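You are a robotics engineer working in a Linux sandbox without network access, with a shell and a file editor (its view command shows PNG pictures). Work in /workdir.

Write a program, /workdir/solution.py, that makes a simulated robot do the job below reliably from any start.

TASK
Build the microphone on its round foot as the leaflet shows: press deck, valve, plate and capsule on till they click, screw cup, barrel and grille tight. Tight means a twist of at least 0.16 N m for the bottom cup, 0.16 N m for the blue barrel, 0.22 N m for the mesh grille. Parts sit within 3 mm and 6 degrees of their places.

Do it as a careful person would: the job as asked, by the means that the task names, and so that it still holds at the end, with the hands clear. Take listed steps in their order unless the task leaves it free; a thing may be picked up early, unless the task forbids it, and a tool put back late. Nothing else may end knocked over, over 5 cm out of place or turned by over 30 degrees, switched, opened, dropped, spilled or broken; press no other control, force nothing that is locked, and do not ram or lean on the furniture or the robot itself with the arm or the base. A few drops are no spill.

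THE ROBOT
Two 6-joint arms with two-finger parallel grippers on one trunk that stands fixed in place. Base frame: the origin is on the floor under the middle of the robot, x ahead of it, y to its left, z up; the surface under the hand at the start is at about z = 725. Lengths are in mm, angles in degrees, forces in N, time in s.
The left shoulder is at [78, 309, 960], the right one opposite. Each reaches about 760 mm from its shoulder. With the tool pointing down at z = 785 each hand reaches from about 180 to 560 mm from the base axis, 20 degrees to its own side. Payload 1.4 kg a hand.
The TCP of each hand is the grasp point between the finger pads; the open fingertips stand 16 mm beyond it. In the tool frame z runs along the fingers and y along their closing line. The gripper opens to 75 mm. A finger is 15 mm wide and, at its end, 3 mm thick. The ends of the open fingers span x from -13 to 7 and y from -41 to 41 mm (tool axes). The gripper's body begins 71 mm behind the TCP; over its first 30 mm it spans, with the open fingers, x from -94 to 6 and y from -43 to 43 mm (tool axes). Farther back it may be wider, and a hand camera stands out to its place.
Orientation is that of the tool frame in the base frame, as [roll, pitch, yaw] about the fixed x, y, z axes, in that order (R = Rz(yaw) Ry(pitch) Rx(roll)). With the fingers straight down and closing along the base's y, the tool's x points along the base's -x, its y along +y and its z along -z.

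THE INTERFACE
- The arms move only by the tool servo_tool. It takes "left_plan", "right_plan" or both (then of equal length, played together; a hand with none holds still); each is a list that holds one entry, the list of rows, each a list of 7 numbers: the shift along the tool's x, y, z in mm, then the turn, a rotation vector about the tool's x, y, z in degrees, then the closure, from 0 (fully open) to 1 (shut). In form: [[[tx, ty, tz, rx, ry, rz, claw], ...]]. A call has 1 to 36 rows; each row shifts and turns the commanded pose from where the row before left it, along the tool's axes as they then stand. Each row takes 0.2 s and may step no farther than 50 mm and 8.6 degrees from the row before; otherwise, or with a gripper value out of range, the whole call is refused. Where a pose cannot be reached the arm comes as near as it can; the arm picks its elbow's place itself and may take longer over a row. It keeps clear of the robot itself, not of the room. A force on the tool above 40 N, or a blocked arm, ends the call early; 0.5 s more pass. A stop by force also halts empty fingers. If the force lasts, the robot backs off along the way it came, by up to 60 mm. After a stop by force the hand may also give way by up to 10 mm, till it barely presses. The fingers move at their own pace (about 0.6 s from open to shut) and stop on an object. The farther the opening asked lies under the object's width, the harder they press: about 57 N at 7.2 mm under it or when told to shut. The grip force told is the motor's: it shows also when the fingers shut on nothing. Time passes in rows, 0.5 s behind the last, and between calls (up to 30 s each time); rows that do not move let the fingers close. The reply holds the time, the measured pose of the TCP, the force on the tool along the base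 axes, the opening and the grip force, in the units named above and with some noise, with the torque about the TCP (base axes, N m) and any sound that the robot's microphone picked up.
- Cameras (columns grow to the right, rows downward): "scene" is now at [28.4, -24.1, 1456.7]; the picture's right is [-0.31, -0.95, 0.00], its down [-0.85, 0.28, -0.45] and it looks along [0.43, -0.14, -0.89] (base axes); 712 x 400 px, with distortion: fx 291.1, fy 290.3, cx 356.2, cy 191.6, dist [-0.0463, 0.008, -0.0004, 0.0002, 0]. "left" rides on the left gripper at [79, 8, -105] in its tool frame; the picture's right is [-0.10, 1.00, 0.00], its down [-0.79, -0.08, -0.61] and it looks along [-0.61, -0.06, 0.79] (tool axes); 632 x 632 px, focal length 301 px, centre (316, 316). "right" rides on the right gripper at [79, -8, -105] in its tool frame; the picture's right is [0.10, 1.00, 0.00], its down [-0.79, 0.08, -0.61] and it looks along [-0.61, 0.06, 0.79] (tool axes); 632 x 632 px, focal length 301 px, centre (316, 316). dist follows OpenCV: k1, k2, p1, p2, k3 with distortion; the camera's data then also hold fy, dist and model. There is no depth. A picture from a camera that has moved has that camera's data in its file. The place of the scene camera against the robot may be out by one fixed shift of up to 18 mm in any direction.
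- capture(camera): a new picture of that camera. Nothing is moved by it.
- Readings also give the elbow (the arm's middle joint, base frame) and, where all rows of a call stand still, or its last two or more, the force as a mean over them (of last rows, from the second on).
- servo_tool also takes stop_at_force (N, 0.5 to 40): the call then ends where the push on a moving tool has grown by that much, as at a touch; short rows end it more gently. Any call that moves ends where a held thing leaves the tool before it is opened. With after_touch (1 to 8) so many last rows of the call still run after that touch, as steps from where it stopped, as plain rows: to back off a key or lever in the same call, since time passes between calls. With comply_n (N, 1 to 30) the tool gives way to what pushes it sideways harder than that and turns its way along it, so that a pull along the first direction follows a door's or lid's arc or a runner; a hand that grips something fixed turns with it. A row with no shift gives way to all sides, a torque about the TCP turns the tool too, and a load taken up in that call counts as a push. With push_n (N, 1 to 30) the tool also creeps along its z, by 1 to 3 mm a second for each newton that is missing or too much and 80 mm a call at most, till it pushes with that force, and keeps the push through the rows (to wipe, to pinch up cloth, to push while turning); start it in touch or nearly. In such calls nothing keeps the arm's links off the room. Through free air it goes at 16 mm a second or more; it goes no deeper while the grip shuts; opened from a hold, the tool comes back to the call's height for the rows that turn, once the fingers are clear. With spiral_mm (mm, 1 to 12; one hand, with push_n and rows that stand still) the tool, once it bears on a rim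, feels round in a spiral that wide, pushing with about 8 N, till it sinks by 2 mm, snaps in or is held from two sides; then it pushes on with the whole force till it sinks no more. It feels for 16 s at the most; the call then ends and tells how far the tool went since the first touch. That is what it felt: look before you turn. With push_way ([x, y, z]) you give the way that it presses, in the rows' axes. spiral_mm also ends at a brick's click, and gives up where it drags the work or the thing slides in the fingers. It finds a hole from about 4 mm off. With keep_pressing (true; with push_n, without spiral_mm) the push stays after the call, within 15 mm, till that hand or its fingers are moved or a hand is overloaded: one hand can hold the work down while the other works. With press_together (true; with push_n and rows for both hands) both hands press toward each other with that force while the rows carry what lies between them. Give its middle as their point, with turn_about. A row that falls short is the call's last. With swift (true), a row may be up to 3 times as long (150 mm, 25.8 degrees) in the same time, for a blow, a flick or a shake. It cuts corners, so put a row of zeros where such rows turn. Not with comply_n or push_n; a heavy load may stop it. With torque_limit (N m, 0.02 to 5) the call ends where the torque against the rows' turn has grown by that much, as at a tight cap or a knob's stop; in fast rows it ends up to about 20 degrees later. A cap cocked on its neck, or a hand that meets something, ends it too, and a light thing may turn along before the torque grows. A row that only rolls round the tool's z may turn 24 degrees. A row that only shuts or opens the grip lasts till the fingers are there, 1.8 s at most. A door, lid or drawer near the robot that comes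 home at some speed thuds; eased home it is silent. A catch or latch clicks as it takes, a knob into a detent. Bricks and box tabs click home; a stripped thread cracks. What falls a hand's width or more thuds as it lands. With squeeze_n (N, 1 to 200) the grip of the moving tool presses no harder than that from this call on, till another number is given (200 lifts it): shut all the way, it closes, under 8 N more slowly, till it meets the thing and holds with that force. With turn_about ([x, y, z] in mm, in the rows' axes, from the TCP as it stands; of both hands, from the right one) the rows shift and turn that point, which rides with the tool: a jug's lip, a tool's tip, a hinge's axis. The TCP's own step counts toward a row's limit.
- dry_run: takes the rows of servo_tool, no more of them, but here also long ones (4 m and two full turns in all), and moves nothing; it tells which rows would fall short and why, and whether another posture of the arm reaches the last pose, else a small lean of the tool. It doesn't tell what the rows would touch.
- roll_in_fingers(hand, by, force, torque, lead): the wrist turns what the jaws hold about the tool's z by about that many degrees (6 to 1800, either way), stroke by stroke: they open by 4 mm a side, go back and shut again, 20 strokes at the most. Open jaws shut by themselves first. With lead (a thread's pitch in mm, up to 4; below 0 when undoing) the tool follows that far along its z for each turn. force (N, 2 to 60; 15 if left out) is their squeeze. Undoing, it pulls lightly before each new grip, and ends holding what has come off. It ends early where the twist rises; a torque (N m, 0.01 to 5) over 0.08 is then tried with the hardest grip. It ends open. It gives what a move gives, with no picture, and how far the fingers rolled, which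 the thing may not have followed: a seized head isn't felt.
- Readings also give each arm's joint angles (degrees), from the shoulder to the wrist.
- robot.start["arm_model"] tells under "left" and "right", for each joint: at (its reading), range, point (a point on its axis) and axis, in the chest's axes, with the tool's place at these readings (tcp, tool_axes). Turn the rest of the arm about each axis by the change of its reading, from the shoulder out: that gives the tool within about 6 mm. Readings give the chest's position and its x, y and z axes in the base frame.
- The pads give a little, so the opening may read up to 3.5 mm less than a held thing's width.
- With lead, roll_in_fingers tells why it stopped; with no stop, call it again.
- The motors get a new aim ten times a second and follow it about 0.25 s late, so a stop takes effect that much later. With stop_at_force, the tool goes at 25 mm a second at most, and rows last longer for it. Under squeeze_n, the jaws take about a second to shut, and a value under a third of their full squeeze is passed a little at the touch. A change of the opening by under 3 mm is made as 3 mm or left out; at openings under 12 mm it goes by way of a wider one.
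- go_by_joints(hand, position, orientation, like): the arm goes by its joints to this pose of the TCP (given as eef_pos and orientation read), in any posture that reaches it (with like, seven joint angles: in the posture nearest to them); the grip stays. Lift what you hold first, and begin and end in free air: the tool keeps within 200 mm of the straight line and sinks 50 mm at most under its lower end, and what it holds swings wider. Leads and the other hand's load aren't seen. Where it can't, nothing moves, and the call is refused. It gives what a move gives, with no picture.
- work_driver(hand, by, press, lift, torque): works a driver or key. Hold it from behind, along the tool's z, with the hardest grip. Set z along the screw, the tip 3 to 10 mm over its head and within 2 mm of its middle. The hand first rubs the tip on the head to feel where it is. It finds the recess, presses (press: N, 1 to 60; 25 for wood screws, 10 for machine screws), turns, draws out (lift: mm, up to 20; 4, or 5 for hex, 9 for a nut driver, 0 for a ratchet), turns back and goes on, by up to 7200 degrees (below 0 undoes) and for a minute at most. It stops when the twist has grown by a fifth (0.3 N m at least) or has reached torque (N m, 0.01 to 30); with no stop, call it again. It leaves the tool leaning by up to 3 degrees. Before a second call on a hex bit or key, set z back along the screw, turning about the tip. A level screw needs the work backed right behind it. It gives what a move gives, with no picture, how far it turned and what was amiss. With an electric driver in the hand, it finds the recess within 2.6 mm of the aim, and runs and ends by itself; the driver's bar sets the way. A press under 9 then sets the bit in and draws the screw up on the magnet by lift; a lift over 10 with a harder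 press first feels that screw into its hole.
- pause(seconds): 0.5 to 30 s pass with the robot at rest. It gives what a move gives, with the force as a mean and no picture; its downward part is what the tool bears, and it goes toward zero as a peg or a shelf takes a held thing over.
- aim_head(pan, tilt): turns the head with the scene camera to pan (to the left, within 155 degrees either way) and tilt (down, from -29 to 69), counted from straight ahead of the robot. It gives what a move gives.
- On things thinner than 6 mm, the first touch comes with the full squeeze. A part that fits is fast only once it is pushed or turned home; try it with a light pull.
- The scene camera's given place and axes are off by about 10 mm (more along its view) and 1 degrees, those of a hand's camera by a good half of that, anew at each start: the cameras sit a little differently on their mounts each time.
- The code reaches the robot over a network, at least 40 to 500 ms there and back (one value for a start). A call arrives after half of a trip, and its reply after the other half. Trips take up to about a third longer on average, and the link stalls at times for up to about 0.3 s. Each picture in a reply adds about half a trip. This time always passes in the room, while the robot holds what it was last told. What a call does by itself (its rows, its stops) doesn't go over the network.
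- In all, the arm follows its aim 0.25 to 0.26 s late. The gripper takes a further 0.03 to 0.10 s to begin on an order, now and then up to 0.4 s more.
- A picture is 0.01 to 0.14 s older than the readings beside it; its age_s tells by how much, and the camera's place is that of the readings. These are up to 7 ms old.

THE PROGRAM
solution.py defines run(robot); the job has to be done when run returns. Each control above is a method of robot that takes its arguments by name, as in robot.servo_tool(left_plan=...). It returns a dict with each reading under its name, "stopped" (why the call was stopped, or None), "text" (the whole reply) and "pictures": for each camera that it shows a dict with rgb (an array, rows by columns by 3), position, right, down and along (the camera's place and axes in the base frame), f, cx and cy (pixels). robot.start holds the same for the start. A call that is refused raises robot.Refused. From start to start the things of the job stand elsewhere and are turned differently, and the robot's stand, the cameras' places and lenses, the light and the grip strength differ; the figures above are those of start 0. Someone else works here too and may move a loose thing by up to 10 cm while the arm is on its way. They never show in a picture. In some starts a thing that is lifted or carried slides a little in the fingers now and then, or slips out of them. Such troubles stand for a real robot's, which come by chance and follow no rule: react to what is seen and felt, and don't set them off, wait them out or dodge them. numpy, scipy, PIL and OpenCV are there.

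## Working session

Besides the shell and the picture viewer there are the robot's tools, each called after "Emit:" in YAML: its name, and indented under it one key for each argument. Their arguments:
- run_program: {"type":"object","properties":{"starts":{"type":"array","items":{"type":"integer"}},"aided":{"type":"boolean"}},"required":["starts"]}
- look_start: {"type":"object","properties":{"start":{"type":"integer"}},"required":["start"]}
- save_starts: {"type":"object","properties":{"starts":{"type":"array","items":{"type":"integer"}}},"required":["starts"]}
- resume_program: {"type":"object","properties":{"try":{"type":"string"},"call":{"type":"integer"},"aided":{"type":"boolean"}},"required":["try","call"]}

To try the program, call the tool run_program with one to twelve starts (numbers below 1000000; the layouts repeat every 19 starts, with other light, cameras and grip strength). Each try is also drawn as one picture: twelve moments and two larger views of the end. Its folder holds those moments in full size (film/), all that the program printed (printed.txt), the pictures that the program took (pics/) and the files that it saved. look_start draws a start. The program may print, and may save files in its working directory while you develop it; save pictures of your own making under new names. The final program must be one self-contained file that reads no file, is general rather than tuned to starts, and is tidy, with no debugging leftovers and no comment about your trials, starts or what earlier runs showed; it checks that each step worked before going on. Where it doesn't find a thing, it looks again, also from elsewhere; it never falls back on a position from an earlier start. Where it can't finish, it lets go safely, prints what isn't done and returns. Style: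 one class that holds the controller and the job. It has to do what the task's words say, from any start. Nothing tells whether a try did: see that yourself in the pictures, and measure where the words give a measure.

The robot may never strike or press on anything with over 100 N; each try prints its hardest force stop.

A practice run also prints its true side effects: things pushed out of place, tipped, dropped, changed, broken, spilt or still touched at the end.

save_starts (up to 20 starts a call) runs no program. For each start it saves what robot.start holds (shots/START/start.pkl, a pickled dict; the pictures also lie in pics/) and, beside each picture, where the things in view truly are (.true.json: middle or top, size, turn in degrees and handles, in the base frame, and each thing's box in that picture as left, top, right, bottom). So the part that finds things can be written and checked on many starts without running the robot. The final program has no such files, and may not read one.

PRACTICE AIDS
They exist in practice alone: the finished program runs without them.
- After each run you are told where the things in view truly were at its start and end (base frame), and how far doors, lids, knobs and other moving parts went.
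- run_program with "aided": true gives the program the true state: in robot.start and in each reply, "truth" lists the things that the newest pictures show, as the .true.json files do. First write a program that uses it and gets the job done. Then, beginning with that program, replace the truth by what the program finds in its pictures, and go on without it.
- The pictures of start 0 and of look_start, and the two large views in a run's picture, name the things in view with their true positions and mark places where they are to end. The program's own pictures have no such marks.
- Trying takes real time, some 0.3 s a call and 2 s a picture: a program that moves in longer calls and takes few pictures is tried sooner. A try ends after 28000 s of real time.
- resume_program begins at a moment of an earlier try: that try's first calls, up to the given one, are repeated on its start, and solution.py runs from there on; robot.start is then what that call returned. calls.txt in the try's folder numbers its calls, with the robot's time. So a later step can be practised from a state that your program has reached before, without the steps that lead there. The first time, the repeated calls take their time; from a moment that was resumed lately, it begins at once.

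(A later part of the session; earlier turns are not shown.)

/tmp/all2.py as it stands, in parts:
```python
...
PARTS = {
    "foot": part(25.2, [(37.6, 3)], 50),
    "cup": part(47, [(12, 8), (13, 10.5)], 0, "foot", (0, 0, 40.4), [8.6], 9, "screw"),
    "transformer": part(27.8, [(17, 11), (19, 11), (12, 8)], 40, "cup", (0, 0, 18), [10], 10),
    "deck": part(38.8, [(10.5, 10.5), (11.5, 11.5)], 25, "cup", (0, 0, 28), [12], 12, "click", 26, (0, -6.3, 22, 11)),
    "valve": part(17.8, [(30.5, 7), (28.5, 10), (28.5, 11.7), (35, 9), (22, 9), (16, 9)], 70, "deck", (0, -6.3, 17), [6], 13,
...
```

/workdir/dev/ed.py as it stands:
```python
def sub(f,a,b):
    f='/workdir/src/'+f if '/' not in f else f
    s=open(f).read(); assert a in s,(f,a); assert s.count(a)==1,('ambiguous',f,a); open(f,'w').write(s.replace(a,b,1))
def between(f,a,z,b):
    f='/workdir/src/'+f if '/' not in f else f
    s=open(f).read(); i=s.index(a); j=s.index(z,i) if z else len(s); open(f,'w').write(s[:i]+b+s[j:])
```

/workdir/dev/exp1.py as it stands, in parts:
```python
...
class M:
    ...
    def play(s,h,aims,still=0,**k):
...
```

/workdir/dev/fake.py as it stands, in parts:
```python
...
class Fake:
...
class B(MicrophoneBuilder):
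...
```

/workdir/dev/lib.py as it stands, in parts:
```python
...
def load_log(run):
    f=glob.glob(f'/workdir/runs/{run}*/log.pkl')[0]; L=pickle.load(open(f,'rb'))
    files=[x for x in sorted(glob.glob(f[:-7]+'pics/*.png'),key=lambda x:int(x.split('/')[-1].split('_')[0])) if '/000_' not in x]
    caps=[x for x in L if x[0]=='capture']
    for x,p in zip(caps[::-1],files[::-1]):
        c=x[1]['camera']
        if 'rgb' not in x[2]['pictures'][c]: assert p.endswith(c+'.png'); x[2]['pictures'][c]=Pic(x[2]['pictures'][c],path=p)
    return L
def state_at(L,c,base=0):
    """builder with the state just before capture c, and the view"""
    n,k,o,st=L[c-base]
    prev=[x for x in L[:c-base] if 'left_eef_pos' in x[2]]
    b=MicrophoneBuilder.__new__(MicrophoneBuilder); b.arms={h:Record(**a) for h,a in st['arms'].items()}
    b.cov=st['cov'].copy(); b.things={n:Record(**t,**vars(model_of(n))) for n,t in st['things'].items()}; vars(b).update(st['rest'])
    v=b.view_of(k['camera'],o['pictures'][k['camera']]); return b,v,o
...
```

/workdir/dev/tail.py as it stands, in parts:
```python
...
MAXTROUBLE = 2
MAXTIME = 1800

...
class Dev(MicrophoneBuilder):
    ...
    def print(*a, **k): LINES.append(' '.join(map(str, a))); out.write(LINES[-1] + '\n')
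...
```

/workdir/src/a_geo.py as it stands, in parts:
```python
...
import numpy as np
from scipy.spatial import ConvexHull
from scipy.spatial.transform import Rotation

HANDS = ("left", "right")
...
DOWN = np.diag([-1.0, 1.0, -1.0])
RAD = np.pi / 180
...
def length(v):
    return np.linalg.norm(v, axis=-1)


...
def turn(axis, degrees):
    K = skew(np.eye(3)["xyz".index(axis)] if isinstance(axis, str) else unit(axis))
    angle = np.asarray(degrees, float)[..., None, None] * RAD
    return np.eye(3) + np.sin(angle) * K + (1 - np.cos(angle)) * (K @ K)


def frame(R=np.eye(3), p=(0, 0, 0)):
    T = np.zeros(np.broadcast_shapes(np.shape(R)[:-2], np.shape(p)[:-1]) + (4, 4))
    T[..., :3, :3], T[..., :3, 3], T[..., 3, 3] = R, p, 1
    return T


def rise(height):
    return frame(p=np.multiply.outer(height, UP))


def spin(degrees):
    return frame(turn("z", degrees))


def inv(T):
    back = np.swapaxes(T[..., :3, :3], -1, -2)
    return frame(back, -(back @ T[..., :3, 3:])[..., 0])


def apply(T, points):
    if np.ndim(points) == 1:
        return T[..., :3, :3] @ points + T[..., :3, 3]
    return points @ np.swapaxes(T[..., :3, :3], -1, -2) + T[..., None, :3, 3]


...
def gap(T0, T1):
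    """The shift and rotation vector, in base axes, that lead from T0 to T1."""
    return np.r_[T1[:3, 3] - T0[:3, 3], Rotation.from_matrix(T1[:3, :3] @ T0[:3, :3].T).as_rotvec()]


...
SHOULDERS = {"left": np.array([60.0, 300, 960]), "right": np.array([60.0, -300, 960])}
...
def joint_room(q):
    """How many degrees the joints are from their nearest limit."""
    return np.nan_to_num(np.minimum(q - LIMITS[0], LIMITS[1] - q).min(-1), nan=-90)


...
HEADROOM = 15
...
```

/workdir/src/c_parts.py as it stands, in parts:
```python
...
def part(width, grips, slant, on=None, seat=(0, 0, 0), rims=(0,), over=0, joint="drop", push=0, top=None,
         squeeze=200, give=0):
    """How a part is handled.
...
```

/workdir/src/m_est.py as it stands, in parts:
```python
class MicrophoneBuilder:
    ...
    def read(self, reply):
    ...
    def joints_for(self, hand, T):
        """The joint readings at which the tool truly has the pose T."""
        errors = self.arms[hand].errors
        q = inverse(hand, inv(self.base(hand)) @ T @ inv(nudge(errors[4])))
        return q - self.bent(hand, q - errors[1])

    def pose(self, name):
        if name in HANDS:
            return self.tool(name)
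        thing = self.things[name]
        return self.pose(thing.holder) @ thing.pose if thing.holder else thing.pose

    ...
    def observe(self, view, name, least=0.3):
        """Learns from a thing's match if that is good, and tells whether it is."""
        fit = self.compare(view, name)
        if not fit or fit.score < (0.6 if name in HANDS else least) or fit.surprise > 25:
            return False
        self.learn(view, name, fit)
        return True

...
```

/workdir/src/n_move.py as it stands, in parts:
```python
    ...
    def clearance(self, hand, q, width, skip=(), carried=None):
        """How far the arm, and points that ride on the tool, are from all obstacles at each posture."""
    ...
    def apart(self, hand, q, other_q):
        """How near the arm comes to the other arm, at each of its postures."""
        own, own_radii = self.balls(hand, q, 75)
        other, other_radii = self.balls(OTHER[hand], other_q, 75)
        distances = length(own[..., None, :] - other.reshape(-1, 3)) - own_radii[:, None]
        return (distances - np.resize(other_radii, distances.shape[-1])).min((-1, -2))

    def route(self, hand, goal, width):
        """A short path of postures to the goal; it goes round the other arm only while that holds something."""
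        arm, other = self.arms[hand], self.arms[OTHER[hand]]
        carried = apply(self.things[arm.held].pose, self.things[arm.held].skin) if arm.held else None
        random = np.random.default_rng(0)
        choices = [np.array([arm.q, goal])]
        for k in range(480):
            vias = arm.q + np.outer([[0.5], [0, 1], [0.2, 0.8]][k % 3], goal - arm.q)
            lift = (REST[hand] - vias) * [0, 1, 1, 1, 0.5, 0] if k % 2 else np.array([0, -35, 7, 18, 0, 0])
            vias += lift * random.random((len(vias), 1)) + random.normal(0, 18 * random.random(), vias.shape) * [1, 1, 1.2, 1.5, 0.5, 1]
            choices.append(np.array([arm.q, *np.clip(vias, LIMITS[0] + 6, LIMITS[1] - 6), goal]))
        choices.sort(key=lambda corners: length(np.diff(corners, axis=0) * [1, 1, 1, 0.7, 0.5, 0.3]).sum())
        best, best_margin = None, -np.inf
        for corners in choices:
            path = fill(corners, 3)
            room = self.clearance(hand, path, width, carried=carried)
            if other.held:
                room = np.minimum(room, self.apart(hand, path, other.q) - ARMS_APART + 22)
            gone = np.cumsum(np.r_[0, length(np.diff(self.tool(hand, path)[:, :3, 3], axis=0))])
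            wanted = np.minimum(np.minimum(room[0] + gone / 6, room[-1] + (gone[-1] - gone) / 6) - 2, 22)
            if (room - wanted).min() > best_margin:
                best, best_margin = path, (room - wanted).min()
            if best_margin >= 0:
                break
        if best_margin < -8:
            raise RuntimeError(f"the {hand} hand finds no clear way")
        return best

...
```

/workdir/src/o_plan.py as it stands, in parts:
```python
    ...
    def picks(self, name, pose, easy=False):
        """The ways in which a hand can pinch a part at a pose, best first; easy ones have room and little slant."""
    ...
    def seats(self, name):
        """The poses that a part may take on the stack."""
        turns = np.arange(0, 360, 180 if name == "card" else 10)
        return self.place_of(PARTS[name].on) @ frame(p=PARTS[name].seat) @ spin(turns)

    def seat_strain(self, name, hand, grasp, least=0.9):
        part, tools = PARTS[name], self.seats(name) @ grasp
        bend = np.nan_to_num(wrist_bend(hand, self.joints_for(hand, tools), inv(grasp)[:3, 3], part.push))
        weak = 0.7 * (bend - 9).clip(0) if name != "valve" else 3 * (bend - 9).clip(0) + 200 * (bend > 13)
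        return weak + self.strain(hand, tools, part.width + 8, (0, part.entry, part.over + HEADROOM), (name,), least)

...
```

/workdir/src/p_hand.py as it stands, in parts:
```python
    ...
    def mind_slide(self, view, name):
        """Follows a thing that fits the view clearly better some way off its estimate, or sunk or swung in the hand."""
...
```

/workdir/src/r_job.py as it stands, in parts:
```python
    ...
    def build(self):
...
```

```bash
cd /workdir; cat src/o_plan.py src/r_job.py src/z_run.py; cat /tmp/j_all.py /tmp/j_mix.py; cat dev/fake.py
```

```text
    # ------------------------------------------------------------ choosing grasps and places

    def strain(self, hand, tools, width, heights, skip=(), least=0.9):
        """How awkward it is to come down to each tool pose; infinite where it can't be done."""
        result = np.full(len(tools), np.inf)
        q = self.joints_for(hand, rise(np.array(heights, float))[:, None] @ tools)
        k = np.flatnonzero(joint_room(q).min(0) > 3)
        if len(k):
            q = q[:, k]
            room = self.clearance(hand, q, width, skip)
            tight = 2 * (3 - room[0]).clip(0) + (12 - room[-1]).clip(0)
            result[k] = np.where(room.min(0) > least, tight, np.inf) + (
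                length(tools[k, :2, 3] - SHOULDERS[hand][:2]) / 25 + (15 - joint_room(q).min(0)).clip(0)
                + np.abs(q[0, :, 4]) / 12 + np.abs(q[0, :, 5]) / 25)
        return result

    def picks(self, name, pose, easy=False):
        """The ways in which a hand can pinch a part at a pose, best first; easy ones have room and little slant."""
        part, found = PARTS[name], []
        first = heading(pose[2, :3]) if name in ROUND or name == "deck" else 0
        spins = {"card": [0, 180], "capsule": [90, 270]}.get(name, first + np.arange(0, 360, 15))
        kinds = np.array([(rank, *grip, slant, angle) for rank, grip in enumerate(part.grips[:3] if easy else part.grips)
                          for slant in np.arange(-135, 136, 7.5) if abs(slant) < 55 or not easy for angle in spins])
        rank, height, depth, slant, angle = kinds.T
        grasps = spin(angle) @ rise(height) @ frame(turn("y", -slant) @ DOWN) @ rise(-depth)
        tools = pose @ grasps
        steep, slope = lean(-tools[:, :3, 2]), np.abs(lean(tools[:, :3, 1]) - 90)
        for hand in HANDS:
            k = np.flatnonzero((steep < 62) & (slope < 25))
            for spare, least, cramped in OPENINGS[:1 if easy else None]:
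                opening = min(75, part.width + spare)
                cost = self.strain(hand, tools[k], opening, (0, 10, 25, 55), least=least)
                cost += 4 * rank[k] + steep[k] / 6 + slope[k] / 2 + cramped
                found += [Record(hand=hand, grasp=grasps[i], kind=(hand, rank[i], slant[i]), slant=slant[i],
                                 opening=opening, cost=c) for i, c in zip(k, cost) if c < np.inf]
                k = k[cost == np.inf]
        return sorted(found, key=lambda pick: pick.cost)

    def place_of(self, name):
        """Where a part is on the stack, or is going to be."""
        if name in self.fitted:
            return self.pose(name)
        return self.place_of(PARTS[name].on) @ frame(p=PARTS[name].seat) if PARTS[name].on else frame(p=self.site)

    def seats(self, name):
        """The poses that a part may take on the stack."""
        turns = np.arange(0, 360, 180 if name == "card" else 10)
        return self.place_of(PARTS[name].on) @ frame(p=PARTS[name].seat) @ spin(turns)

    def seat_strain(self, name, hand, grasp, least=0.9):
        part, tools = PARTS[name], self.seats(name) @ grasp
        bend = np.nan_to_num(wrist_bend(hand, self.joints_for(hand, tools), inv(grasp)[:3, 3], part.push))
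        weak = 0.7 * (bend - 9).clip(0) if name != "valve" else 3 * (bend - 9).clip(0) + 200 * (bend > 13)
        return weak + self.strain(hand, tools, part.width + 8, (0, part.entry, part.over + HEADROOM), (name,), least)

    def free_spots(self, name):
        """Points on the bare table in front of the board where a part has room."""
        radius = self.things[name].radius
        spots = np.mgrid[260:480:20, -340:341:20, TABLE_Z:TABLE_Z + 1].reshape(3, -1).T
        front = apply(inv(self.things["board"].pose), spots)[:, 0] < -150 - PARTS[name].width / 2 - 12
        spots = spots[front & (length(spots[:, :2] - self.site[:2]) > WORK_ROOM + radius)]
        room = np.min([length((spots - self.middle(n))[:, :2]) - t.radius for n, t in self.things.items()
                       if n not in (name, "board") and not t.lost], 0) - radius
        return spots[room > 15], (45 - room[room > 15]).clip(0) / 3

    def plan(self, name, just_aside=False):
        """The best next move for a part: a pick, if any, and where to put it down if it can't be fitted from there."""
        part = PARTS[name]
        picks = self.picks(name, self.pose(name))
        kinds = list({pick.kind: pick for pick in reversed(picks)}.values())
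        kinds.sort(key=lambda pick: pick.cost)
        ready = [] if just_aside else [pick for pick in (kinds if name != "card" else picks)
                                       if abs(pick.slant) <= part.slant][:24]
        for pick in ready:
            pick.total = pick.cost + self.seat_strain(name, pick.hand, pick.grasp).min() + abs(pick.slant) / 10
        if ready and min(pick.total for pick in ready) < 200:
            return min(ready, key=lambda pick: pick.total), None
        return self.staging(name, kinds)

    def staging(self, name, picks):
        """A pick, and a pose on the table from which the part is better taken again."""
        part, (spots, crowding) = PARTS[name], self.free_spots(name)
        top = rise(part.grips[0][0] + part.grips[0][1]) @ frame(DOWN)
        upright = (frame(p=spots)[:, None] @ spin(np.arange(0, 360, 20))).reshape(-1, 4, 4)
        after = np.min([self.strain(hand, upright @ top, part.width + 14, (5, 55), (name,)).reshape(len(spots), -1).min(1)
                        + min(self.seat_strain(name, hand, top).min(), 90) for hand in HANDS], 0) + crowding
        options = []
        if name != "valve" and name != "capsule":
            k = np.repeat(after <= np.sort(after)[:60].max(initial=0), 18)
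            for pick in [pick for pick in picks if abs(pick.slant) <= 75][:14]:
                cost = self.strain(pick.hand, upright[k] @ pick.grasp, min(75, part.width + 14), (0, 25, 55), (name,))
                cost += np.repeat(after, 18)[k] + pick.cost + abs(pick.slant) / 10
                options.append((cost.min(initial=np.inf), pick, upright[k][cost.argmin()] if len(cost) else None))
        if options and min(cost for cost, _, _ in options) < np.inf:
            return min(options, key=lambda option: option[0])[1:]
        return self.laying(name, picks, spots, crowding)

    def laying(self, name, picks, spots, crowding):
        """A pick, and a pose in which the part lies so that a hand can turn it upright."""
        thing, options = self.things[name], []
        for pick in [pick for pick in picks if abs(pick.slant) > 25][:6]:
            up = -unit(pick.grasp[:3, 2] * [1, 1, 0])
            lying = frame(turn("y", 8 * (name == "capsule")) @ [UP, np.cross(up, UP), up]) @ frame(p=-thing.middle)
            lying = rise(-apply(lying, thing.skin)[:, 2].min()) @ lying
            poses = (frame(p=spots)[:, None] @ spin(np.arange(0, 360, 30)) @ lying).reshape(-1, 4, 4)
            cost = self.strain(pick.hand, poses @ pick.grasp, pick.opening, (0, 25, 55), (name,))
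            cost += np.repeat(crowding, 12) + pick.cost
            for way in range(12):
                k = 12 * cost[way::12].argmin() + way
                options += [(cost[k], pick, poses[k])] * int(cost[k] < np.inf)
        best, kept = (np.inf, None, None), thing.pose
        for cost, pick, pose in sorted(options, key=lambda option: option[0])[:24]:
            thing.pose = pose
            cost += min((p.cost for p in self.picks(name, pose, easy=True)), default=200)
            if cost < best[0]:
                best = cost, pick, pose
        thing.pose = kept
        return best[1:]


    # ------------------------------------------------------------ the job

    def viewpoints(self, scatter=0):
        """Postures from which the free hands' cameras see the whole table between them."""
        points = []
        for hand, side in zip(HANDS, (1, -1)):
            for x, y in SURVEY:
                dx, dy, yaw = self.random.uniform(-scatter, scatter, 3)
                q = inverse(hand, tool_pose(hand, np.add((x + dx, side * y + dy, 890), np.outer([0, 30, 60], UP)), yaw, 15))
                points += [(hand, posture) for posture in q[self.clearance(hand, q, 75) > 15][:1]]
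        return [point for point in points if not self.arms[point[0]].held]

    def views_from(self, points):
        """Pictures from those viewpoints that the hands get to."""
        for hand, q in points:
            with suppress(RuntimeError):
                self.travel(hand, q, 75)
                yield self.photograph(hand)

    def survey(self):
        """Finds the board and all things on and before it."""
        for scatter in (0, 35, 50):
            views = list(self.views_from(self.viewpoints(scatter)))
            for hand in HANDS * (not scatter):
                self.find_fingers([view for view in views if view.hand == hand][1::3])
            if "board" in self.things or self.find_board(views):
                for name in LOOKS:
                    if name not in self.things or self.things[name].lost:
                        self.find(name, views, self.spots())
                if not any(self.things[name].lost for name in PARTS):
                    return
        if "board" not in self.things:
            raise RuntimeError("the parts board isn't to be seen")

    def find_on_stack(self, name):
        """Looks whether a part that was lost at the stack is in its fit."""
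        part, last = PARTS[name], self.pose(name)
        if part.on not in self.fitted or length(self.offset(name)[:2]) > 30:
            return False
        seat = self.seat(name)
        self.stack(name, seat @ rise(part.thread), spread([0.7, 0.7, 3], [3, 3, 5]))
        for hand in HANDS:
            self.watch(hand, apply(seat, UP * part.entry), self.arms[OTHER[hand]].q[None])
        if self.look_at_work(name).get(name, 0) < 0.4:
            self.set_thing(name, last, spread(30, 30))
            self.things[name].lost = True
        return not self.things[name].lost

    def locate(self, name):
        """Seeks a lost part from farther and farther away; a place that has misled before is left out at first."""
        last = self.middle(name)
        misled = any(length(last - place) < 25 for place in self.things[name].missed_at)
        self.things[name].missed_at.append(last)
        if self.find_on_stack(name):
            return
        for scatter in (0, 35, 50):
            points, views = self.viewpoints(scatter), []
            points.sort(key=lambda point: length(forward(*point)[:3, 3] - last - [30, 0, 0]))
            for view in self.views_from(points):
                views.append(view)
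                self.observe(view, view.hand)
                if len(views) % 3 == 0 and self.find(name, views, self.spots(last, spared=45 * (misled and not scatter))):
                    return
        raise RuntimeError(f"the {name} isn't to be seen")

    def choose_site(self):
        """A place for the foot that both hands reach, with few parts in the way; gives those parts."""
        sites = np.mgrid[265:311:5, -70:1:10, TABLE_Z:TABLE_Z + 1].reshape(3, -1).T
        sites = sites[apply(inv(self.pose("board")), sites)[:, 0] < -150 - 62 - 18]
        names = list(PARTS)[1:]
        near = np.array([length((sites - self.middle(n))[:, :2]) < WORK_ROOM + self.things[n].radius for n in names])
        k = (near.sum(0) + length(sites[:, :2] - (285, -30)) / 40).argmin()
        self.site = sites[k]
        return [name for name, close in zip(names, near[:, k]) if close]

    def place_foot(self, name):
        """Carries the foot to the site in one sweep: its weight bends the arm so far that a halt counts as blocked."""
        poses, options = frame(p=self.site) @ spin(np.arange(0, 360, 15)), []
        for pick in self.picks(name, self.pose(name))[:40]:
            costs = self.strain(pick.hand, poses @ pick.grasp, 42, (0, 25, 55), (name,)) + pick.cost
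            options.append((costs.min(), pick, poses[costs.argmin()]))
        _, pick, pose = min(options, key=lambda option: option[0])
        hand = pick.hand
        self.travel(OTHER[hand], REST[OTHER[hand]], 75)
        if not self.approach(name, pick):
            raise RuntimeError("the foot has been moved")
        self.pinch(name, pick)
        down = self.joints_for(hand, rise(np.array([30.0, 19, 10, 4, 0, -2, -3, -3])) @ pose @ pick.grasp)
        across = self.route(hand, down[0], self.arms[hand].width)
        self.make_way(hand, np.r_[across, down])
        path = np.r_[[across[0]] * 2, paced(hand, across, 30)[:-1], down]
        self.follow(hand, path, still=2, loads=FOOT_WEIGHT * np.r_[0.35, 0.7, np.ones(len(path) - 5), 0.7, 0.3, 0])
        self.leave(name, pose, doubt=5)
        if length(self.pose(name)[:2, 3] - self.site[:2]) > 20:
            raise RuntimeError("the foot hasn't got to its place")
        self.fitted.append(name)

    def fetch(self, name, just_aside=False):
        """Takes a part so that it can be fitted, putting it down for a new grasp where need be."""
        for _ in range(8):
            pick, place = self.plan(name, just_aside)
            if pick is None:
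                self.make_room(name, just_aside)
            elif self.approach(name, pick):
                self.take(name, pick)
                if place is not None:
                    self.put_down(name, place)
                if place is None or just_aside:
                    return
        raise RuntimeError(f"no hand gets a good hold of the {name}")

    def make_room(self, name, just_aside):
        """Looks closely at a part that no hand gets at, and puts aside a neighbour that is in the way."""
        hand = HANDS[int(self.middle(name)[1] < 0)]
        with suppress(ValueError):
            self.travel(hand, self.joints_for(hand, tool_pose(hand, self.middle(name) + 100 * UP, tilt=10)), 75)
            if not self.sight(hand, name) or self.plan(name, just_aside)[0]:
                return
        loose = [other for other in PARTS if other not in (name, "foot", "card", *self.fitted) and not self.things[other].lost]
        for other in sorted(loose, key=lambda other: length(self.middle(other) - self.middle(name)))[:3 * (not just_aside)]:
            self.things[other].lost = True
            helps = self.plan(name)[0]
            self.things[other].lost = False
            if helps:
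                return self.put_aside(other)
        self.lose(name, "lies where no hand can take it")

    def put_aside(self, name):
        self.fetch(name, just_aside=True)

    def recover(self):
        """Frees the hands after a trouble: a part stays in its fit if it is in, or else goes back where it was.

        The card, which wouldn't stand, stays in the hand."""
        for hand, arm in self.arms.items():
            name = arm.held
            if name == "foot":
                self.leave(name, frame(p=self.site), doubt=10)
            elif name and self.is_in(name, PARTS[name].entry):
                self.release(name)
            elif name:
                self.lean_on(hand, 0)
                if PARTS[name].on in self.fitted and length(self.offset(name)[:2]) < 15:
                    self.line(hand, rise(PARTS[name].over + HEADROOM - self.offset(name)[2]) @ self.tool(hand))
                if name != "card":
                    self.put_down(name, arm.taken_from)
            elif arm.width < 70 and arm.closure == 1:
                self.let_go(hand, 60, 25)

    def persist(self, step, name):
        """Does a step for a part, and tries it afresh after a trouble."""
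        troubles = RuntimeError, ValueError, self.robot.Refused
        for _ in range(6):
            try:
                for needed in ("foot", name):
                    if self.things[needed].lost:
                        self.locate(needed)
                return step(name)
            except troubles as trouble:
                print(f"Trouble: {trouble}.")
                with suppress(*troubles):
                    self.recover()
        raise RuntimeError(f"the tries with the {name} are used up")

    def withdraw(self):
        """Lowers and lets go of anything that is still held, and takes both hands clear."""
        for hand, arm in self.arms.items():
            with suppress(RuntimeError, ValueError, self.robot.Refused):
                if arm.held:
                    thing = self.things[arm.held]
                    room = self.room_at(apply(self.pose(arm.held), thing.skin), limit=300).min()
                    self.line(hand, rise(-room) @ self.tool(hand), step=8)
                    self.let_go(hand, 75)
                self.travel(hand, REST[hand], 75)

    def build(self):
        try:
            self.survey()
            for name in self.choose_site():
                self.persist(self.put_aside, name)
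            self.persist(self.place_foot, "foot")
            for name in list(PARTS)[1:]:
                self.persist(self.mount, name)
            print("The microphone is built.")
        except (RuntimeError, ValueError, self.robot.Refused) as trouble:
            print(f"Not done, as {trouble}: {', '.join(name for name in PARTS if name not in self.fitted)}.")
        self.withdraw()


def run(robot):
    MicrophoneBuilder(robot).build()
def job(b):
    if not STATE: b.survey()
    b.resume()
def job(b):
    import os, re
    no = int(re.findall(r'\d+', os.getcwd())[-1]) if re.findall(r'\d+', os.getcwd()) else 0
    print('> cwd', os.getcwd()[-30:])
    skip = ('transformer', 'valve', 'card') if no in (77, 81, 85) else ()
    if not STATE: b.survey()
    if 'foot' not in b.fitted:
        for n in b.choose_site(): b.persist(b.put_aside, n)
        b.persist(b.place_foot, 'foot')
    for n in PARTS:
        if n not in b.fitted and n not in skip and PARTS[n].on in b.fitted:
            b.troubles = 0
            try: b.persist(b.mount, n)
            except (KeyError, RuntimeError) as e:
                print('> SKIP', n, repr(e)); b.fast = False
                with suppress(Exception): MicrophoneBuilder.recover(b)
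    b.withdraw(); print('> missing', [n for n in PARTS if n not in b.fitted and n not in skip])
"""kinematic stand-in that only catches typos and unreachable poses: fake.py START..."""
exec(open('/workdir/dev/lib.py').read())
class Fake:
    class Refused(Exception): pass
    def __init__(s,n=0):
        s.start=pickle.load(open(f'/workdir/shots/0/start.pkl','rb'))
        s.st={k:v for k,v in s.start.items() if k not in('arm_model','truth','pictures')}; s.T={h:read_pose(s.start,h) for h in HANDS}; s.name='foot'; s.n=0; s.calls=0
    def out(s,dt,**k):
        for h in HANDS:
            T=s.T[h]; s.st[h+'_eef_pos']=list(T[:3,3]); s.st[h+'_orientation']=list(Rotation.from_matrix(T[:3,:3]).as_euler('xyz',degrees=True))
        s.st['time']=round(s.st['time']+dt,1); s.calls+=1; return dict(s.st,**k)
    def servo_tool(s,**k):
        for h in HANDS:
            if h+'_plan' in k:
                rows=k[h+'_plan'][0]; assert 1<=len(rows)<=36
                if 'torque_limit' in k:
                    s.n+=1
                    if s.n%3==0: return s.out(1,stopped='torque')
                for r in rows:
                    assert length(r[:3])<=50 and length(r[3:6])<=8.6 and 0<=r[6]<=1,r
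                    T=s.T[h]@nudge(np.r_[r[:3],np.radians(r[3:6])])
                    if joint_room(inverse(h,T))<-1: print('FAKE: short',inverse(h,T)); return s.out(1,stopped='x')
                    s.T[h]=T
                s.st[h+'_gripper_width']=max(75*(1-r[6]),PARTS[s.name].width if r[6]==1 else 0)
        return s.out(.2*len(rows)+.7,**({'heard':'snap'} if s.b.arms[h].load<-12 or s.b.arms[OTHER[h]].load<-12 else {}))
    def go_by_joints(s,hand,position,orientation,like):
        s.T[hand]=frame(Rotation.from_euler('xyz',orientation,degrees=True).as_matrix(),position); return s.out(1)
class B(MicrophoneBuilder):
    def lead(s,h,q,w): return np.zeros(6)
    def look(s,hand,*n): return Record(found=dict.fromkeys(s.things,1))
    def press(s,hand,name,grasp,most):
        MicrophoneBuilder.press(s,hand,name,grasp,most)
        if most==26 and name!='valve' or name=='windscreen': s.fast=False
    def release(s,name):
        MicrophoneBuilder.release(s,name)
        if PARTS[name].top: s.fast=False
    def press_on_top(s,name):
        MicrophoneBuilder.press_on_top(s,name); s.txt.append('T'); s.fast=name!='windscreen'
    def sight(s,h,n): return True
    def survey(s):
        _,_,T=surveyed(s.no)
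        for n in FULL:
            if n in T: s.set_thing(n,true_pose2(n,T[n]),spread(1,1))
            else: s.set_thing(n,frame(p=(450+len(s.things)*3,-300+40*len(s.things),737)),spread(1,1))
        s.set_thing('rack',s.pose('card'),spread(1,1))
    def pinch(s,name,p): s.robot.name=name; MicrophoneBuilder.pinch(s,name,p)
    def plan(s,name,*a):
        t=time.process_time(); p,to=MicrophoneBuilder.plan(s,name,*a); s.txt.append(f"{name[:4]}:{p.hand[0]}{p.slant:.0f}"+('' if to is None else '^' if to[2,2]>.9 else '_')); return p,to
    def tighten(s,h): MicrophoneBuilder.tighten(s,h); return True
    def stroke_done(s,name,t):
        if s.robot.n%3==2: s.txt.append(f'({t:.0f})')
    def screw(s,name):
        MicrophoneBuilder.screw(s,name); s.lean_on(s.things[name].holder,0); s.things[name].pose=inv(s.tool(s.things[name].holder))@s.seat(name)
for no in map(int,sys.argv[1:]):
    f=Fake(); b=f.b=B(f); b.no=no; b.txt=[]; t0=time.time(); b.build(); print(no,' '.join(b.txt),'| sim',f.st['time'],'calls',f.calls,'cpu %.0f'%(time.time()-t0),flush=True)
```

```bash
cd /workdir; cat dev/lib.py; (OMP_NUM_THREADS=1 timeout 500 python dev/fake.py 3 12 2>&1 | tail -20) & (OMP_NUM_THREADS=1 timeout 500 python dev/fake.py 14 17 2>&1 | tail -20); wait
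```

```text
"""loads the sources into one namespace for offline work"""
import glob,pickle,sys,time
from PIL import Image
_src=''.join(open(_f).read() for _f in sorted(glob.glob('/workdir/src/[a-y]_*.py')))
import os; _p=f'/tmp/all{os.getpid()%7}.py'; open(_p,'w').write(_src); exec(compile(_src,_p,'exec'))
np.set_printoptions(precision=2, suppress=True, linewidth=200)
def sheet(ims,n,path='/tmp/a.png'):
    ims=list(ims)
    while len(ims)%n: ims.append(np.zeros_like(ims[0]))
    Image.fromarray(np.vstack([np.hstack(ims[i:i+n]) for i in range(0,len(ims),n)])).save(path)
def zoom(v,items,c,r,out=400,gamma=0.7,text='',blockers=()):
    z=out/(2*r); o=np.array(c)-r
    M=np.array([[z,0,(.5-o[0])*z-.5],[0,z,(.5-o[1])*z-.5]])
    im=cv2.warpAffine((255*(v.rgb/255.)**gamma).astype(np.uint8),M,(out,out),flags=cv2.INTER_CUBIC)
    for k,(sh,T) in enumerate(items):
        P,D,W=visible_edges(v,sh,T,[b for j,b in enumerate(items) if j!=k]+list(blockers))
        for u in (project(v,apply(T,P))-o+.5)*z-.5:
            if 0<=u[0]<out-1 and 0<=u[1]<out-1: im[int(u[1]+.5):int(u[1]+.5)+1+(z>3),int(u[0]+.5):int(u[0]+.5)+1+(z>3)]=[(255,0,255),(0,255,0),(0,255,255)][k%3]
    im=np.ascontiguousarray(im[::-1,::-1])
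    if text: cv2.putText(im,text,(3,14),0,.45,(0,0,0),3); cv2.putText(im,text,(3,14),0,.45,(255,255,0),1)
    return im
def view_of(pic): return make_view(pic['rgb'],pic['f'],np.array([pic['cx'],pic['cy']])-.5)
def read_pose(r,h): return frame(Rotation.from_euler('xyz',r[h+'_orientation'],degrees=True).as_matrix(),r[h+'_eef_pos'])
FULL={'foot':'round microphone foot','cup':'bottom cup','transformer':'copper transformer','deck':'valve deck','valve':'slim glass valve','barrel':'blue barrel','plate':'capsule plate','capsule':'gold capsule','ring':'red trim ring','grille':'mesh grille','windscreen':'yellow windscreen','card':'green circuit card','board':'microphone parts board'}
HEIGHT=dict(foot=49,cup=28,transformer=22,deck=30,valve=42,barrel=108,plate=23,capsule=40,ring=9,grille=66,windscreen=54,card=60,board=24)
import json
def truth_of(s):
    d={}
    for c in ['scene','left','right']:
        for t in json.load(open(f'/workdir/shots/{s}/pics/000_{c}.true.json'))['things']: d.setdefault(t['name'],t)
    return {n:d[f] for n,f in FULL.items() if f in d}
def true_pose(n,t):
    R=turn('z',t['yaw']+(90 if n in('board','barrel') else 0))@turn('x',t['tilt'])
    return frame(R,t['centre'])@rise(-HEIGHT[n]/2)
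def survey_of(s,cls=None):
    f=sorted(glob.glob(f'/workdir/runs/0[01][0-9]_start{s}/log.pkl')); f=[x for x in f if x.split('/')[-2][:3] in('008','009','010')][0]
    L=pickle.load(open(f,'rb'))
    class R: start=L[0][2]
    b=(cls or MicrophoneBuilder)(R); views=[]; T={}
    for n,k,o,st in L:
        for t in o.get('truth',[]): T[t['name']]=t
        if n=='capture': views.append(b.view_of(k['camera'],o['pictures'][k['camera']]))
        else: b.read(o)
        if len(views)==8: break
    return b,views,{n:T[f] for n,f in FULL.items() if f in T}
def true_pose2(n,t):
    if n=='barrel' and t['tilt']>60: return frame(turn('z',t['yaw'])@turn('y',90),t['centre'])@rise(-54)
    return true_pose(n,t)
SURV=[s for s in range(19) if glob.glob(f'/workdir/runs/008_start{s}')+glob.glob(f'/workdir/runs/009_start{s}')+glob.glob(f'/workdir/runs/010_start{s}')]
def plot(series,w=300,h=300,title='',lim=None,dots=False):
    im=np.full((h,w,3),255,np.uint8); P=np.vstack(series); lo,hi=(P.min(0),P.max(0)) if lim is None else map(np.array,lim)
    f=lambda p:((np.array(p)-lo)/(hi-lo+1e-9)*[w-20,-(h-20)]+[10,h-10])
    for a in (0,1):
        st=10**np.floor(np.log10((hi-lo)[a]+1e-9)); st=st/2 if (hi-lo)[a]/st<3 else st
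        for v in np.arange(np.ceil(lo[a]/st)*st,hi[a]+1e-9,st):
            p0,p1=lo.astype(float).copy(),hi.astype(float).copy(); p0[a]=p1[a]=v
            cv2.line(im,tuple(f(p0).astype(int)),tuple(f(p1).astype(int)),(215,215,215),1); cv2.putText(im,f'{v:g}'[:5],tuple((f(p0)+[1,-1]).astype(int)),0,.3,(90,90,90),1)
    C=[(255,0,0),(0,150,0),(0,0,255),(200,120,0),(200,0,200),(0,170,170),(0,0,0),(130,130,130),(120,60,0),(100,100,255)]
    for k,s in enumerate(series):
        if dots:
            for p in f(s): cv2.circle(im,tuple(p.astype(int)),2,C[k%10],-1)
        else: cv2.polylines(im,[(f(s)*16).astype(np.int32)],False,C[k%10],1,cv2.LINE_AA,4)
    cv2.putText(im,title,(30,12),0,.42,(0,0,0),1); return im
class Pic(dict):
    def __missing__(s,k): return np.array(Image.open(s['path']).convert('RGB'))
def load_log(run):
    f=glob.glob(f'/workdir/runs/{run}*/log.pkl')[0]; L=pickle.load(open(f,'rb'))
    files=[x for x in sorted(glob.glob(f[:-7]+'pics/*.png'),key=lambda x:int(x.split('/')[-1].split('_')[0])) if '/000_' not in x]
    caps=[x for x in L if x[0]=='capture']
    for x,p in zip(caps[::-1],files[::-1]):
        c=x[1]['camera']
        if 'rgb' not in x[2]['pictures'][c]: assert p.endswith(c+'.png'); x[2]['pictures'][c]=Pic(x[2]['pictures'][c],path=p)
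    return L
def state_at(L,c,base=0):
    """builder with the state just before capture c, and the view"""
    n,k,o,st=L[c-base]
    prev=[x for x in L[:c-base] if 'left_eef_pos' in x[2]]
    b=MicrophoneBuilder.__new__(MicrophoneBuilder); b.arms={h:Record(**a) for h,a in st['arms'].items()}
    b.cov=st['cov'].copy(); b.things={n:Record(**t,**vars(model_of(n))) for n,t in st['things'].items()}; vars(b).update(st['rest'])
    v=b.view_of(k['camera'],o['pictures'][k['camera']]); return b,v,o
def shot(L,c,name,mm=40,out=450,over=(),base=0,dz=0,gamma=.7):
    b,v,o=state_at(L,c,base); back=inv(b.camera(v)); p=apply(back,b.middle(name)+UP*dz)
    return zoom(v,[(b.things[n].shape,back@b.pose(n)) for n in over],project(v,p),mm*v.focal/p[2],out,gamma,text=str(c))
def surveyed(s,cls=None):
    st=pickle.load(open(f'/tmp/surv{s}.pkl','rb')); cls=cls or MicrophoneBuilder
    b=cls.__new__(cls); b.arms={h:Record(**a) for h,a in st['arms'].items()}; b.cov=st['cov']; b.fitted=[]; b.fallen=set()
    b.things={'board':Record(slot=st['board'][1],pose=st['board'][0],holder=None,lost=False,**vars(model_of('board')))}
    views=[]
    for h,q,rgb,f,c in st['views']:
        v=make_view(rgb,f,c); v.hand,v.q,v.grippers=h,q,{k:gripper(75.) for k in HANDS}; views.append(v)
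    return b,views,st['T']
def survey_of(s,cls=None):
    f=sorted(glob.glob(f'/workdir/runs/0[01][0-9]_start{s}/log.pkl')); f=[x for x in f if x.split('/')[-2][:3] in('008','009','010','014')][0]
    L=pickle.load(open(f,'rb'))
    class R: start=L[0][2]
    b=(cls or MicrophoneBuilder)(R); views=[]; T={}
    for n,k,o,st in L:
        for t in o.get('truth',[]): T[t['name']]=t
        if n=='capture': views.append(b.view_of(k['camera'],o['pictures'][k['camera']]))
        else: b.read(o)
        if len(views)==8: break
    return b,views,{n:T[f] for n,f in FULL.items() if f in T}
SURV=list(range(16))+[17]
The microphone is built.
3 plat:l-30^ cup:l0 (67) tran:l-8 deck:l0 T valv:l-38 T card:l0 barr:l-68^ barr:l0 (150) plat:l0 T caps:l90 T ring:r8 gril:r0 (150) wind:r15 | sim 812.9 calls 430 cpu 104
The microphone is built.
12 cup:l0 (112) tran:l30^ tran:l0 deck:l0 T valv:l0 T card:l8 barr:l-60^ barr:l0 (150) plat:r0 T caps:r-82 T ring:r22 gril:r-90_ gril:r52^ gril:r0 (150) wind:r15 | sim 865.1 calls 457 cpu 99
The microphone is built.
14 plat:r0^ cup:l0 (67) tran:l-8 deck:l0 T valv:l112_ valv:l52 T card:l8 barr:l-60^ barr:l0 (150) plat:r0 T caps:r82 T ring:r8 gril:r-52^ gril:r0 (150) wind:r15 | sim 860.9 calls 458 cpu 99
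The microphone is built.
17 plat:l0^ cup:l0 (112) tran:l8 deck:l8 T valv:l68 T card:l0 barr:l-68^ barr:l0 (150) plat:l8 T caps:r82 T ring:r15 gril:r-52^ gril:r0 (150) wind:r15 | sim 843.9 calls 438 cpu 127
```

```bash
cd /workdir; cat > /tmp/t1.py <<'EOF'
exec(open('/workdir/dev/lib.py').read())
def st(L,c):
    n,k,o,s=L[c]
    for t in s['things'].values(): t.pop('shape',None)
    b,v,o=state_at(L,c); 
    for a in ('pins','fell'):
        if not hasattr(b,a): setattr(b,a,0)
    return b,v,o
if __name__=='__main__':
  for run,calls in (('022_start85',[277]),('022_start87',[795,796,797,798,799]),('022_start77',[619])):
    L=load_log(run)
    for c in calls:
        if L[c][0]!='capture': continue
        b,v,o=st(L,c)
        held=[a.held for a in b.arms.values() if a.held]
        if not held: print(run,c,'none held'); continue
        name=held[0]; p=b.pose(name); t=time.time()
        b.observe(v,v.hand); r=b.observe(v,name); s0=v.found.get(name); b.mind_slide(v,name)
        print(run,c,v.hand,name,b.things[name].holder,r,s0,v.found.get(name),apply(b.pose(name)-p,b.things[name].middle),gap(p,b.pose(name))[3:]/RAD,'%.1fs'%(time.time()-t))
EOF
OMP_NUM_THREADS=1 python /tmp/t1.py
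```

```text
022_start85 277 left barrel left False None 0.46999818448454006 [ 17.18   4.26 -26.03] [  6.08 -27.4   -0.02] 5.0s
022_start87 795 left grille left True 0.40468560205247256 0.40468560205247256 [-0.2  -0.21  0.11] [ 0.73 -1.57  0.01] 2.4s
022_start87 796 right grille left False None 0.7298868858850726 [-1.19 -3.98 -3.01] [ 3.48 -6.34  0.11] 0.7s
022_start87 798 left grille left True 0.5483412018328614 0.5483412018328614 [2.57 1.84 1.92] [-1.01  3.56 -0.01] 0.5s
022_start87 799 right grille left False None 0.8099013140264573 [ -5.63 -18.28  -1.27] [ 1.53 -0.01  0.01] 0.7s
022_start77 619 none held
```

```bash
cd /workdir; cat > /tmp/e4.py <<'EOF'
import sys; sys.path.insert(0,'/workdir/dev')
from ed import *
sub('a_geo','from scipy.spatial import ConvexHull\n','from scipy.spatial import ConvexHull\nfrom scipy.spatial.distance import cdist\n')
between('n_move','        distances = length(own[..., None, :]','    def route','''        other = other.reshape(-1, len(other_radii), 3)
        distances = [(cdist(own.reshape(-1, 3), balls) - other_radii).min(1) for balls in other]
        return (np.min(distances, 0).reshape(own.shape[:-1]) - own_radii).min(-1)

''')
EOF
cat dev/ed.py; python /tmp/e4.py; grep -n -A9 "def apart" src/n_move.py; sed -i 's/^MAXTIME = 1800/MAXTIME = 2700/' dev/tail.py
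```

```text
def sub(f,a,b):
    f='/workdir/src/'+f if '/' not in f else f
    s=open(f).read(); assert a in s,(f,a); assert s.count(a)==1,('ambiguous',f,a); open(f,'w').write(s.replace(a,b,1))
def between(f,a,z,b):
    f='/workdir/src/'+f if '/' not in f else f
    s=open(f).read(); i=s.index(a); j=s.index(z,i) if z else len(s); open(f,'w').write(s[:i]+b+s[j:])
35:    def apart(self, hand, q, other_q):
36-        """How near the arm comes to the other arm, at each of its postures."""
37-        own, own_radii = self.balls(hand, q, 75)
38-        other, other_radii = self.balls(OTHER[hand], other_q, 75)
39-        distances = length(own[..., None, :] - other.reshape(-1, 3)) - own_radii[:, None]
40-        return (distances - np.resize(other_radii, distances.shape[-1])).min((-1, -2))
41-
42-    def route(self, hand, goal, width):
43-        """A short path of postures to the goal; it goes round the other arm only while that holds something."""
44-        arm, other = self.arms[hand], self.arms[OTHER[hand]]Traceback (most recent call last):
  File "/tmp/e4.py", line 3, in <module>
    sub('a_geo','from scipy.spatial import ConvexHull\n','from scipy.spatial import ConvexHull\nfrom scipy.spatial.distance import cdist\n')
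    ~~~^^^^^^^^^^^^^^^^^^^^^^^^^^^^^^^^^^^^^^^^^^^^^^^^^^^^^^^^^^^^^^^^^^^^^^^^^^^^^^^^^^^^^^^^^^^^^^^^^^^^^^^^^^^^^^^^^^^^^^^^^^^^^^^^^^^^^
  File "/workdir/dev/ed.py", line 3, in sub
    s=open(f).read(); assert a in s,(f,a); assert s.count(a)==1,('ambiguous',f,a); open(f,'w').write(s.replace(a,b,1))
      ~~~~^^^
FileNotFoundError: [Errno 2] No such file or directory: '/workdir/src/a_geo'
```

```bash
cd /workdir; sed -i "s/'a_geo'/'a_geo.py'/; s/'n_move'/'n_move.py'/" /tmp/e4.py; python /tmp/e4.py && sed -i 's/^from scipy.spatial.distance import cdist$/from scipy.spatial.distance import cdist/' src/a_geo.py; grep -n -A9 "def apart" src/n_move.py; OMP_NUM_THREADS=1 /usr/bin/time -f %MKB timeout 500 python dev/fake.py 5 2>&1 | tail -5; python dev/build.py /tmp/j_all.py
```

```text
35:    def apart(self, hand, q, other_q):
36-        """How near the arm comes to the other arm, at each of its postures."""
37-        own, own_radii = self.balls(hand, q, 75)
38-        other, other_radii = self.balls(OTHER[hand], other_q, 75)
39-        other = other.reshape(-1, len(other_radii), 3)
40-        distances = [(cdist(own.reshape(-1, 3), balls) - other_radii).min(1) for balls in other]
41-        return (np.min(distances, 0).reshape(own.shape[:-1]) - own_radii).min(-1)
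42-
43-    def route(self, hand, goal, width):
44-        """A short path of postures to the goal; it goes round the other arm only while that holds something."""
bash: line 339: /usr/bin/time: No such file or directory
built 2253 lines
```

```bash
cd /workdir; OMP_NUM_THREADS=1 timeout 500 python dev/fake.py 5 2>&1 | tail -5
```

```text
Trouble: the right hand can't reach the seat of the capsule.
Trouble: the right hand can't reach the seat of the capsule.
Trouble: the right hand can't reach the seat of the capsule.
Not done, as the tries with the capsule are used up: capsule, ring, grille, windscreen.
5 cup:l0 (60) tran:l0 deck:l0 T valv:l-68 T card:l0 barr:l-60^ barr:l0 (150) plat:r0 T caps:r90 caps:r90 caps:r90 caps:r90 caps:r90 caps:r90 | sim 647.7 calls 357 cpu 38
```

```bash
cd /workdir; cat > /tmp/t2.py <<'EOF'
import sys
src=open('/workdir/dev/fake.py').read().split('for no in map')[0]
exec(src)
class C(B):
    def work_postures(s,name):
        if name=='capsule':
            hand=s.things[name].holder; grasp=inv(s.things[name].pose); part=PARTS[name]
            print('grasp diff',gap(s.arms[hand].grasp,grasp), s.pose('foot')[:3,3])
            for g in (s.arms[hand].grasp,grasp):
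                print(s.seat_strain(name,hand,g,-3))
                tools=s.seats(name)@g
                q=s.joints_for(hand, rise(np.array((0,part.entry,part.over+HEADROOM),float))[:,None]@tools)
                print(joint_room(q).min(0))
            for h in HANDS:
              for sl in (90,75,60,45,30,0,-30,-45,-60,-75,-90):
                g=spin(90)@rise(25)@frame(turn('y',-sl)@DOWN)@rise(-7)
                print(h,sl,s.seat_strain(name,h,g).min())
            print([(p.hand[0],p.slant,round(p.cost)) for p in list({p.kind:p for p in reversed(s.picks(name,s.arms[hand].taken_from))}.values())])
            sys.exit()
        return B.work_postures(s,name)
f=Fake(); b=f.b=C(f); b.no=5; b.txt=[]; b.build()
EOF
OMP_NUM_THREADS=1 python /tmp/t2.py
```

```text
grasp diff [ 0.    0.37  0.06 -0.    0.    0.  ] [266.1  -10.64 725.  ]
[35.48   inf   inf   inf   inf   inf   inf   inf   inf   inf   inf   inf   inf   inf   inf   inf   inf   inf   inf   inf   inf   inf   inf   inf   inf   inf   inf   inf   inf   inf   inf   inf   inf
   inf   inf   inf]
[  3.12  -0.22 -62.   -62.   -62.   -62.   -67.72 -90.   -90.   -90.   -90.   -90.   -90.   -90.   -90.   -90.   -90.   -90.   -90.   -90.   -73.26 -62.46 -62.   -62.   -62.   -62.     4.81   0.98
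  -2.57  -5.64  -7.9   -8.96  -8.53  -6.74  -3.98  -0.61]
[inf inf inf inf inf inf inf inf inf inf inf inf inf inf inf inf inf inf inf inf inf inf inf inf inf inf inf inf inf inf inf inf inf inf inf inf]
[   2.94   -0.28 -146.54 -141.04 -134.96 -128.05 -119.34  -90.    -90.    -90.    -90.    -90.    -90.    -90.    -90.    -90.    -90.    -90.    -90.    -90.   -113.92 -124.61 -132.1  -138.48
 -144.23 -149.21    4.53    0.84   -2.68   -5.74   -8.01   -9.07   -8.64   -6.84   -4.08   -0.73]
left 90 32.7400566385978
left 75 25.051870630349043
left 60 23.911862136809283
left 45 20.37101334205489
left 30 16.0393330631765
left 0 19.513666993854777
left -30 24.533081834571693
left -45 28.093106039807765
left -60 30.36794326994105
left -75 29.5552468245707
left -90 inf
right 90 35.57083523013827
right 75 23.614132274802365
right 60 22.4454875918933
right 45 19.737887083358043
right 30 15.418449611829956
right 0 17.79455949309292
right -30 23.646545672857464
right -45 26.79835057855742
right -60 29.311457963674336
right -75 30.28339500697981
right -90 inf
[('l', np.float64(135.0), 128), ('l', np.float64(-120.0), 124), ('r', np.float64(135.0), 121), ('l', np.float64(127.5), 120), ('r', np.float64(135.0), 119), ('r', np.float64(82.5), 111), ('r', np.float64(127.5), 108), ('r', np.float64(90.0), 105), ('l', np.float64(135.0), 50), ('l', np.float64(-120.0), 49), ('l', np.float64(105.0), 48), ('l', np.float64(105.0), 46), ('l', np.float64(-112.5), 42), ('l', np.float64(-112.5), 40), ('l', np.float64(127.5), 40), ('l', np.float64(112.5), 40), ('l', np.float64(-90.0), 40), ('l', np.float64(120.0), 38), ('l', np.float64(120.0), 37), ('l', np.float64(-90.0), 37), ('l', np.float64(112.5), 37), ('l', np.float64(-105.0), 36), ('l', np.float64(-105.0), 34), ('l', np.float64(-97.5), 33), ('r',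 np.float64(90.0), 32), ('r', np.float64(97.5), 30), ('l', np.float64(-97.5), 29), ('r', np.float64(127.5), 28), ('r', np.float64(105.0), 27), ('r', np.float64(112.5), 27), ('r', np.float64(120.0), 27), ('r', np.float64(105.0), 26), ('r', np.float64(120.0), 26), ('r', np.float64(97.5), 26), ('r', np.float64(112.5), 24)]
```

```bash
cd /workdir; cat > /tmp/e5.py <<'EOF'
import sys; sys.path.insert(0,'/workdir/dev')
from ed import *
between('o_plan.py','        k = np.flatnonzero(joint_room(q).min(0) > 3)','        return result','''        play = joint_room(q).min(0)
        k = np.flatnonzero(play > 3)
        if len(k):
            q = q[:, k]
            room = self.clearance(hand, q, width, skip)
            tight = 2 * (3 - room[0]).clip(0) + (12 - room[-1]).clip(0) + np.interp(play[k], (3, 5, 7, 15), (250, 40, 8, 0))
            reach = length(tools[k, :2, 3] - SHOULDERS[hand][:2])
            result[k] = np.where(room.min(0) > least, tight, np.inf) + reach / 25 + np.abs(q[0, :, 4:]) @ [1 / 12, 1 / 25]
''')
EOF
python /tmp/e5.py; (OMP_NUM_THREADS=1 timeout 550 python dev/fake.py 5 0 1 2 4 6 7 2>&1 | grep -v "is built") & (OMP_NUM_THREADS=1 timeout 550 python dev/fake.py 8 9 10 11 13 15 2>&1 | grep -v "is built"); wait
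```

```text
8 plat:r0^ cup:l0 (112) tran:l0 deck:l8 T valv:l98_ valv:l68 T card:l8 barr:l68^ barr:l0 (150) plat:r0 T caps:r-60 T ring:r15 gril:l-52^ gril:r0 (150) wind:r8 | sim 863.5 calls 456 cpu 67
9 plat:r-30^ cup:l0 (112) tran:l0 deck:l8 T valv:l90_ valv:l68 T card:l8 barr:l-60^ barr:l0 (150) plat:r0 T caps:r82 T ring:r8 gril:r60^ gril:r0 (150) wind:r15 | sim 849.0 calls 449 cpu 62
10 plat:r0^ cup:l30^ cup:l0 (112) tran:l30^ tran:l0 deck:l0 T valv:r-45 T card:l8 barr:l-60^ barr:l0 (150) plat:r0 T caps:r98_ caps:r82 T ring:r8 gril:r60^ gril:r0 (150) wind:r15 | sim 884.5 calls 474 cpu 43
11 caps:l98_ cup:l0 (112) tran:l-15 deck:l0 T valv:l-90_ valv:l52 T card:l8 barr:l-52^ barr:l0 (150) plat:r0 T caps:l82 T ring:r8 gril:r60^ gril:r0 (150) wind:r15 | sim 873.5 calls 456 cpu 55
13 cup:l0 (112) tran:l0 deck:l0 T valv:l68 T card:l0 barr:l68^ barr:l0 (150) plat:r0 T caps:r-75 T ring:r15 gril:r60^ gril:r0 (150) wind:r15 | sim 801.8 calls 421 cpu 48
15 caps:r-98_ cup:l0 (112) tran:l0 deck:l0 T valv:l112_ valv:l52 T card:l8 barr:l-68^ barr:l0 (150) plat:r0 T caps:l82 T ring:r8 gril:l-52^ gril:r0 (150) wind:r-15 | sim 874.0 calls 457 cpu 83
5 cup:l0 (60) tran:l0 deck:l0 T valv:l-68 T card:l0 barr:l-60^ barr:l0 (150) plat:r0 T caps:r82 T ring:r8 gril:r60^ gril:r0 (150) wind:r15 | sim 797.5 calls 419 cpu 73
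0 caps:r98_ cup:l0 (112) tran:l-8 deck:l0 T valv:l98_ valv:l52 T card:l8 barr:l68^ barr:l0 (150) plat:r0 T caps:r-75 T ring:r8 gril:r-45^ gril:r0 (150) wind:r15 | sim 866.7 calls 456 cpu 56
1 plat:r0^ cup:l0 (112) tran:l0 deck:l22 T valv:l-105_ valv:l68 T card:l8 barr:l-60^ barr:l0 (150) plat:r0 T caps:r60 T ring:r15 gril:l-52^ gril:r0 (150) wind:r15 | sim 881.1 calls 462 cpu 39
2 cup:l22^ cup:l0 (112) tran:l0 deck:l0 T valv:l68 T card:l8 barr:l-60^ barr:l0 (150) plat:l8 T caps:r-60 T ring:r8 gril:r68_ gril:r52^ gril:r0 (150) wind:r15 | sim 840.3 calls 440 cpu 56
4 plat:r0^ cup:l0 (112) tran:l15 deck:l0 T valv:l-45 T card:l0 barr:l68^ barr:l0 (150) plat:r0 T caps:r82 T ring:r8 gril:l-45^ gril:r0 (150) wind:r15 | sim 855.3 calls 450 cpu 56
6 cup:l0 (112) tran:l30^ tran:l0 deck:l8 T valv:r68 T card:l8 barr:l60^ barr:l0 (150) plat:l15 T caps:r-75 T ring:r15 gril:r-38^ gril:r0 (150) wind:r15 | sim 822.3 calls 440 cpu 57
7 caps:r-90_ cup:l0 (60) tran:l0 deck:l22 T valv:l-52 T card:l0 barr:l-60^ barr:l0 (150) plat:l15 T caps:l90 T ring:r8 gril:r-82_ gril:r-38^ gril:r0 (150) wind:r15 | sim 849.2 calls 449 cpu 51
```

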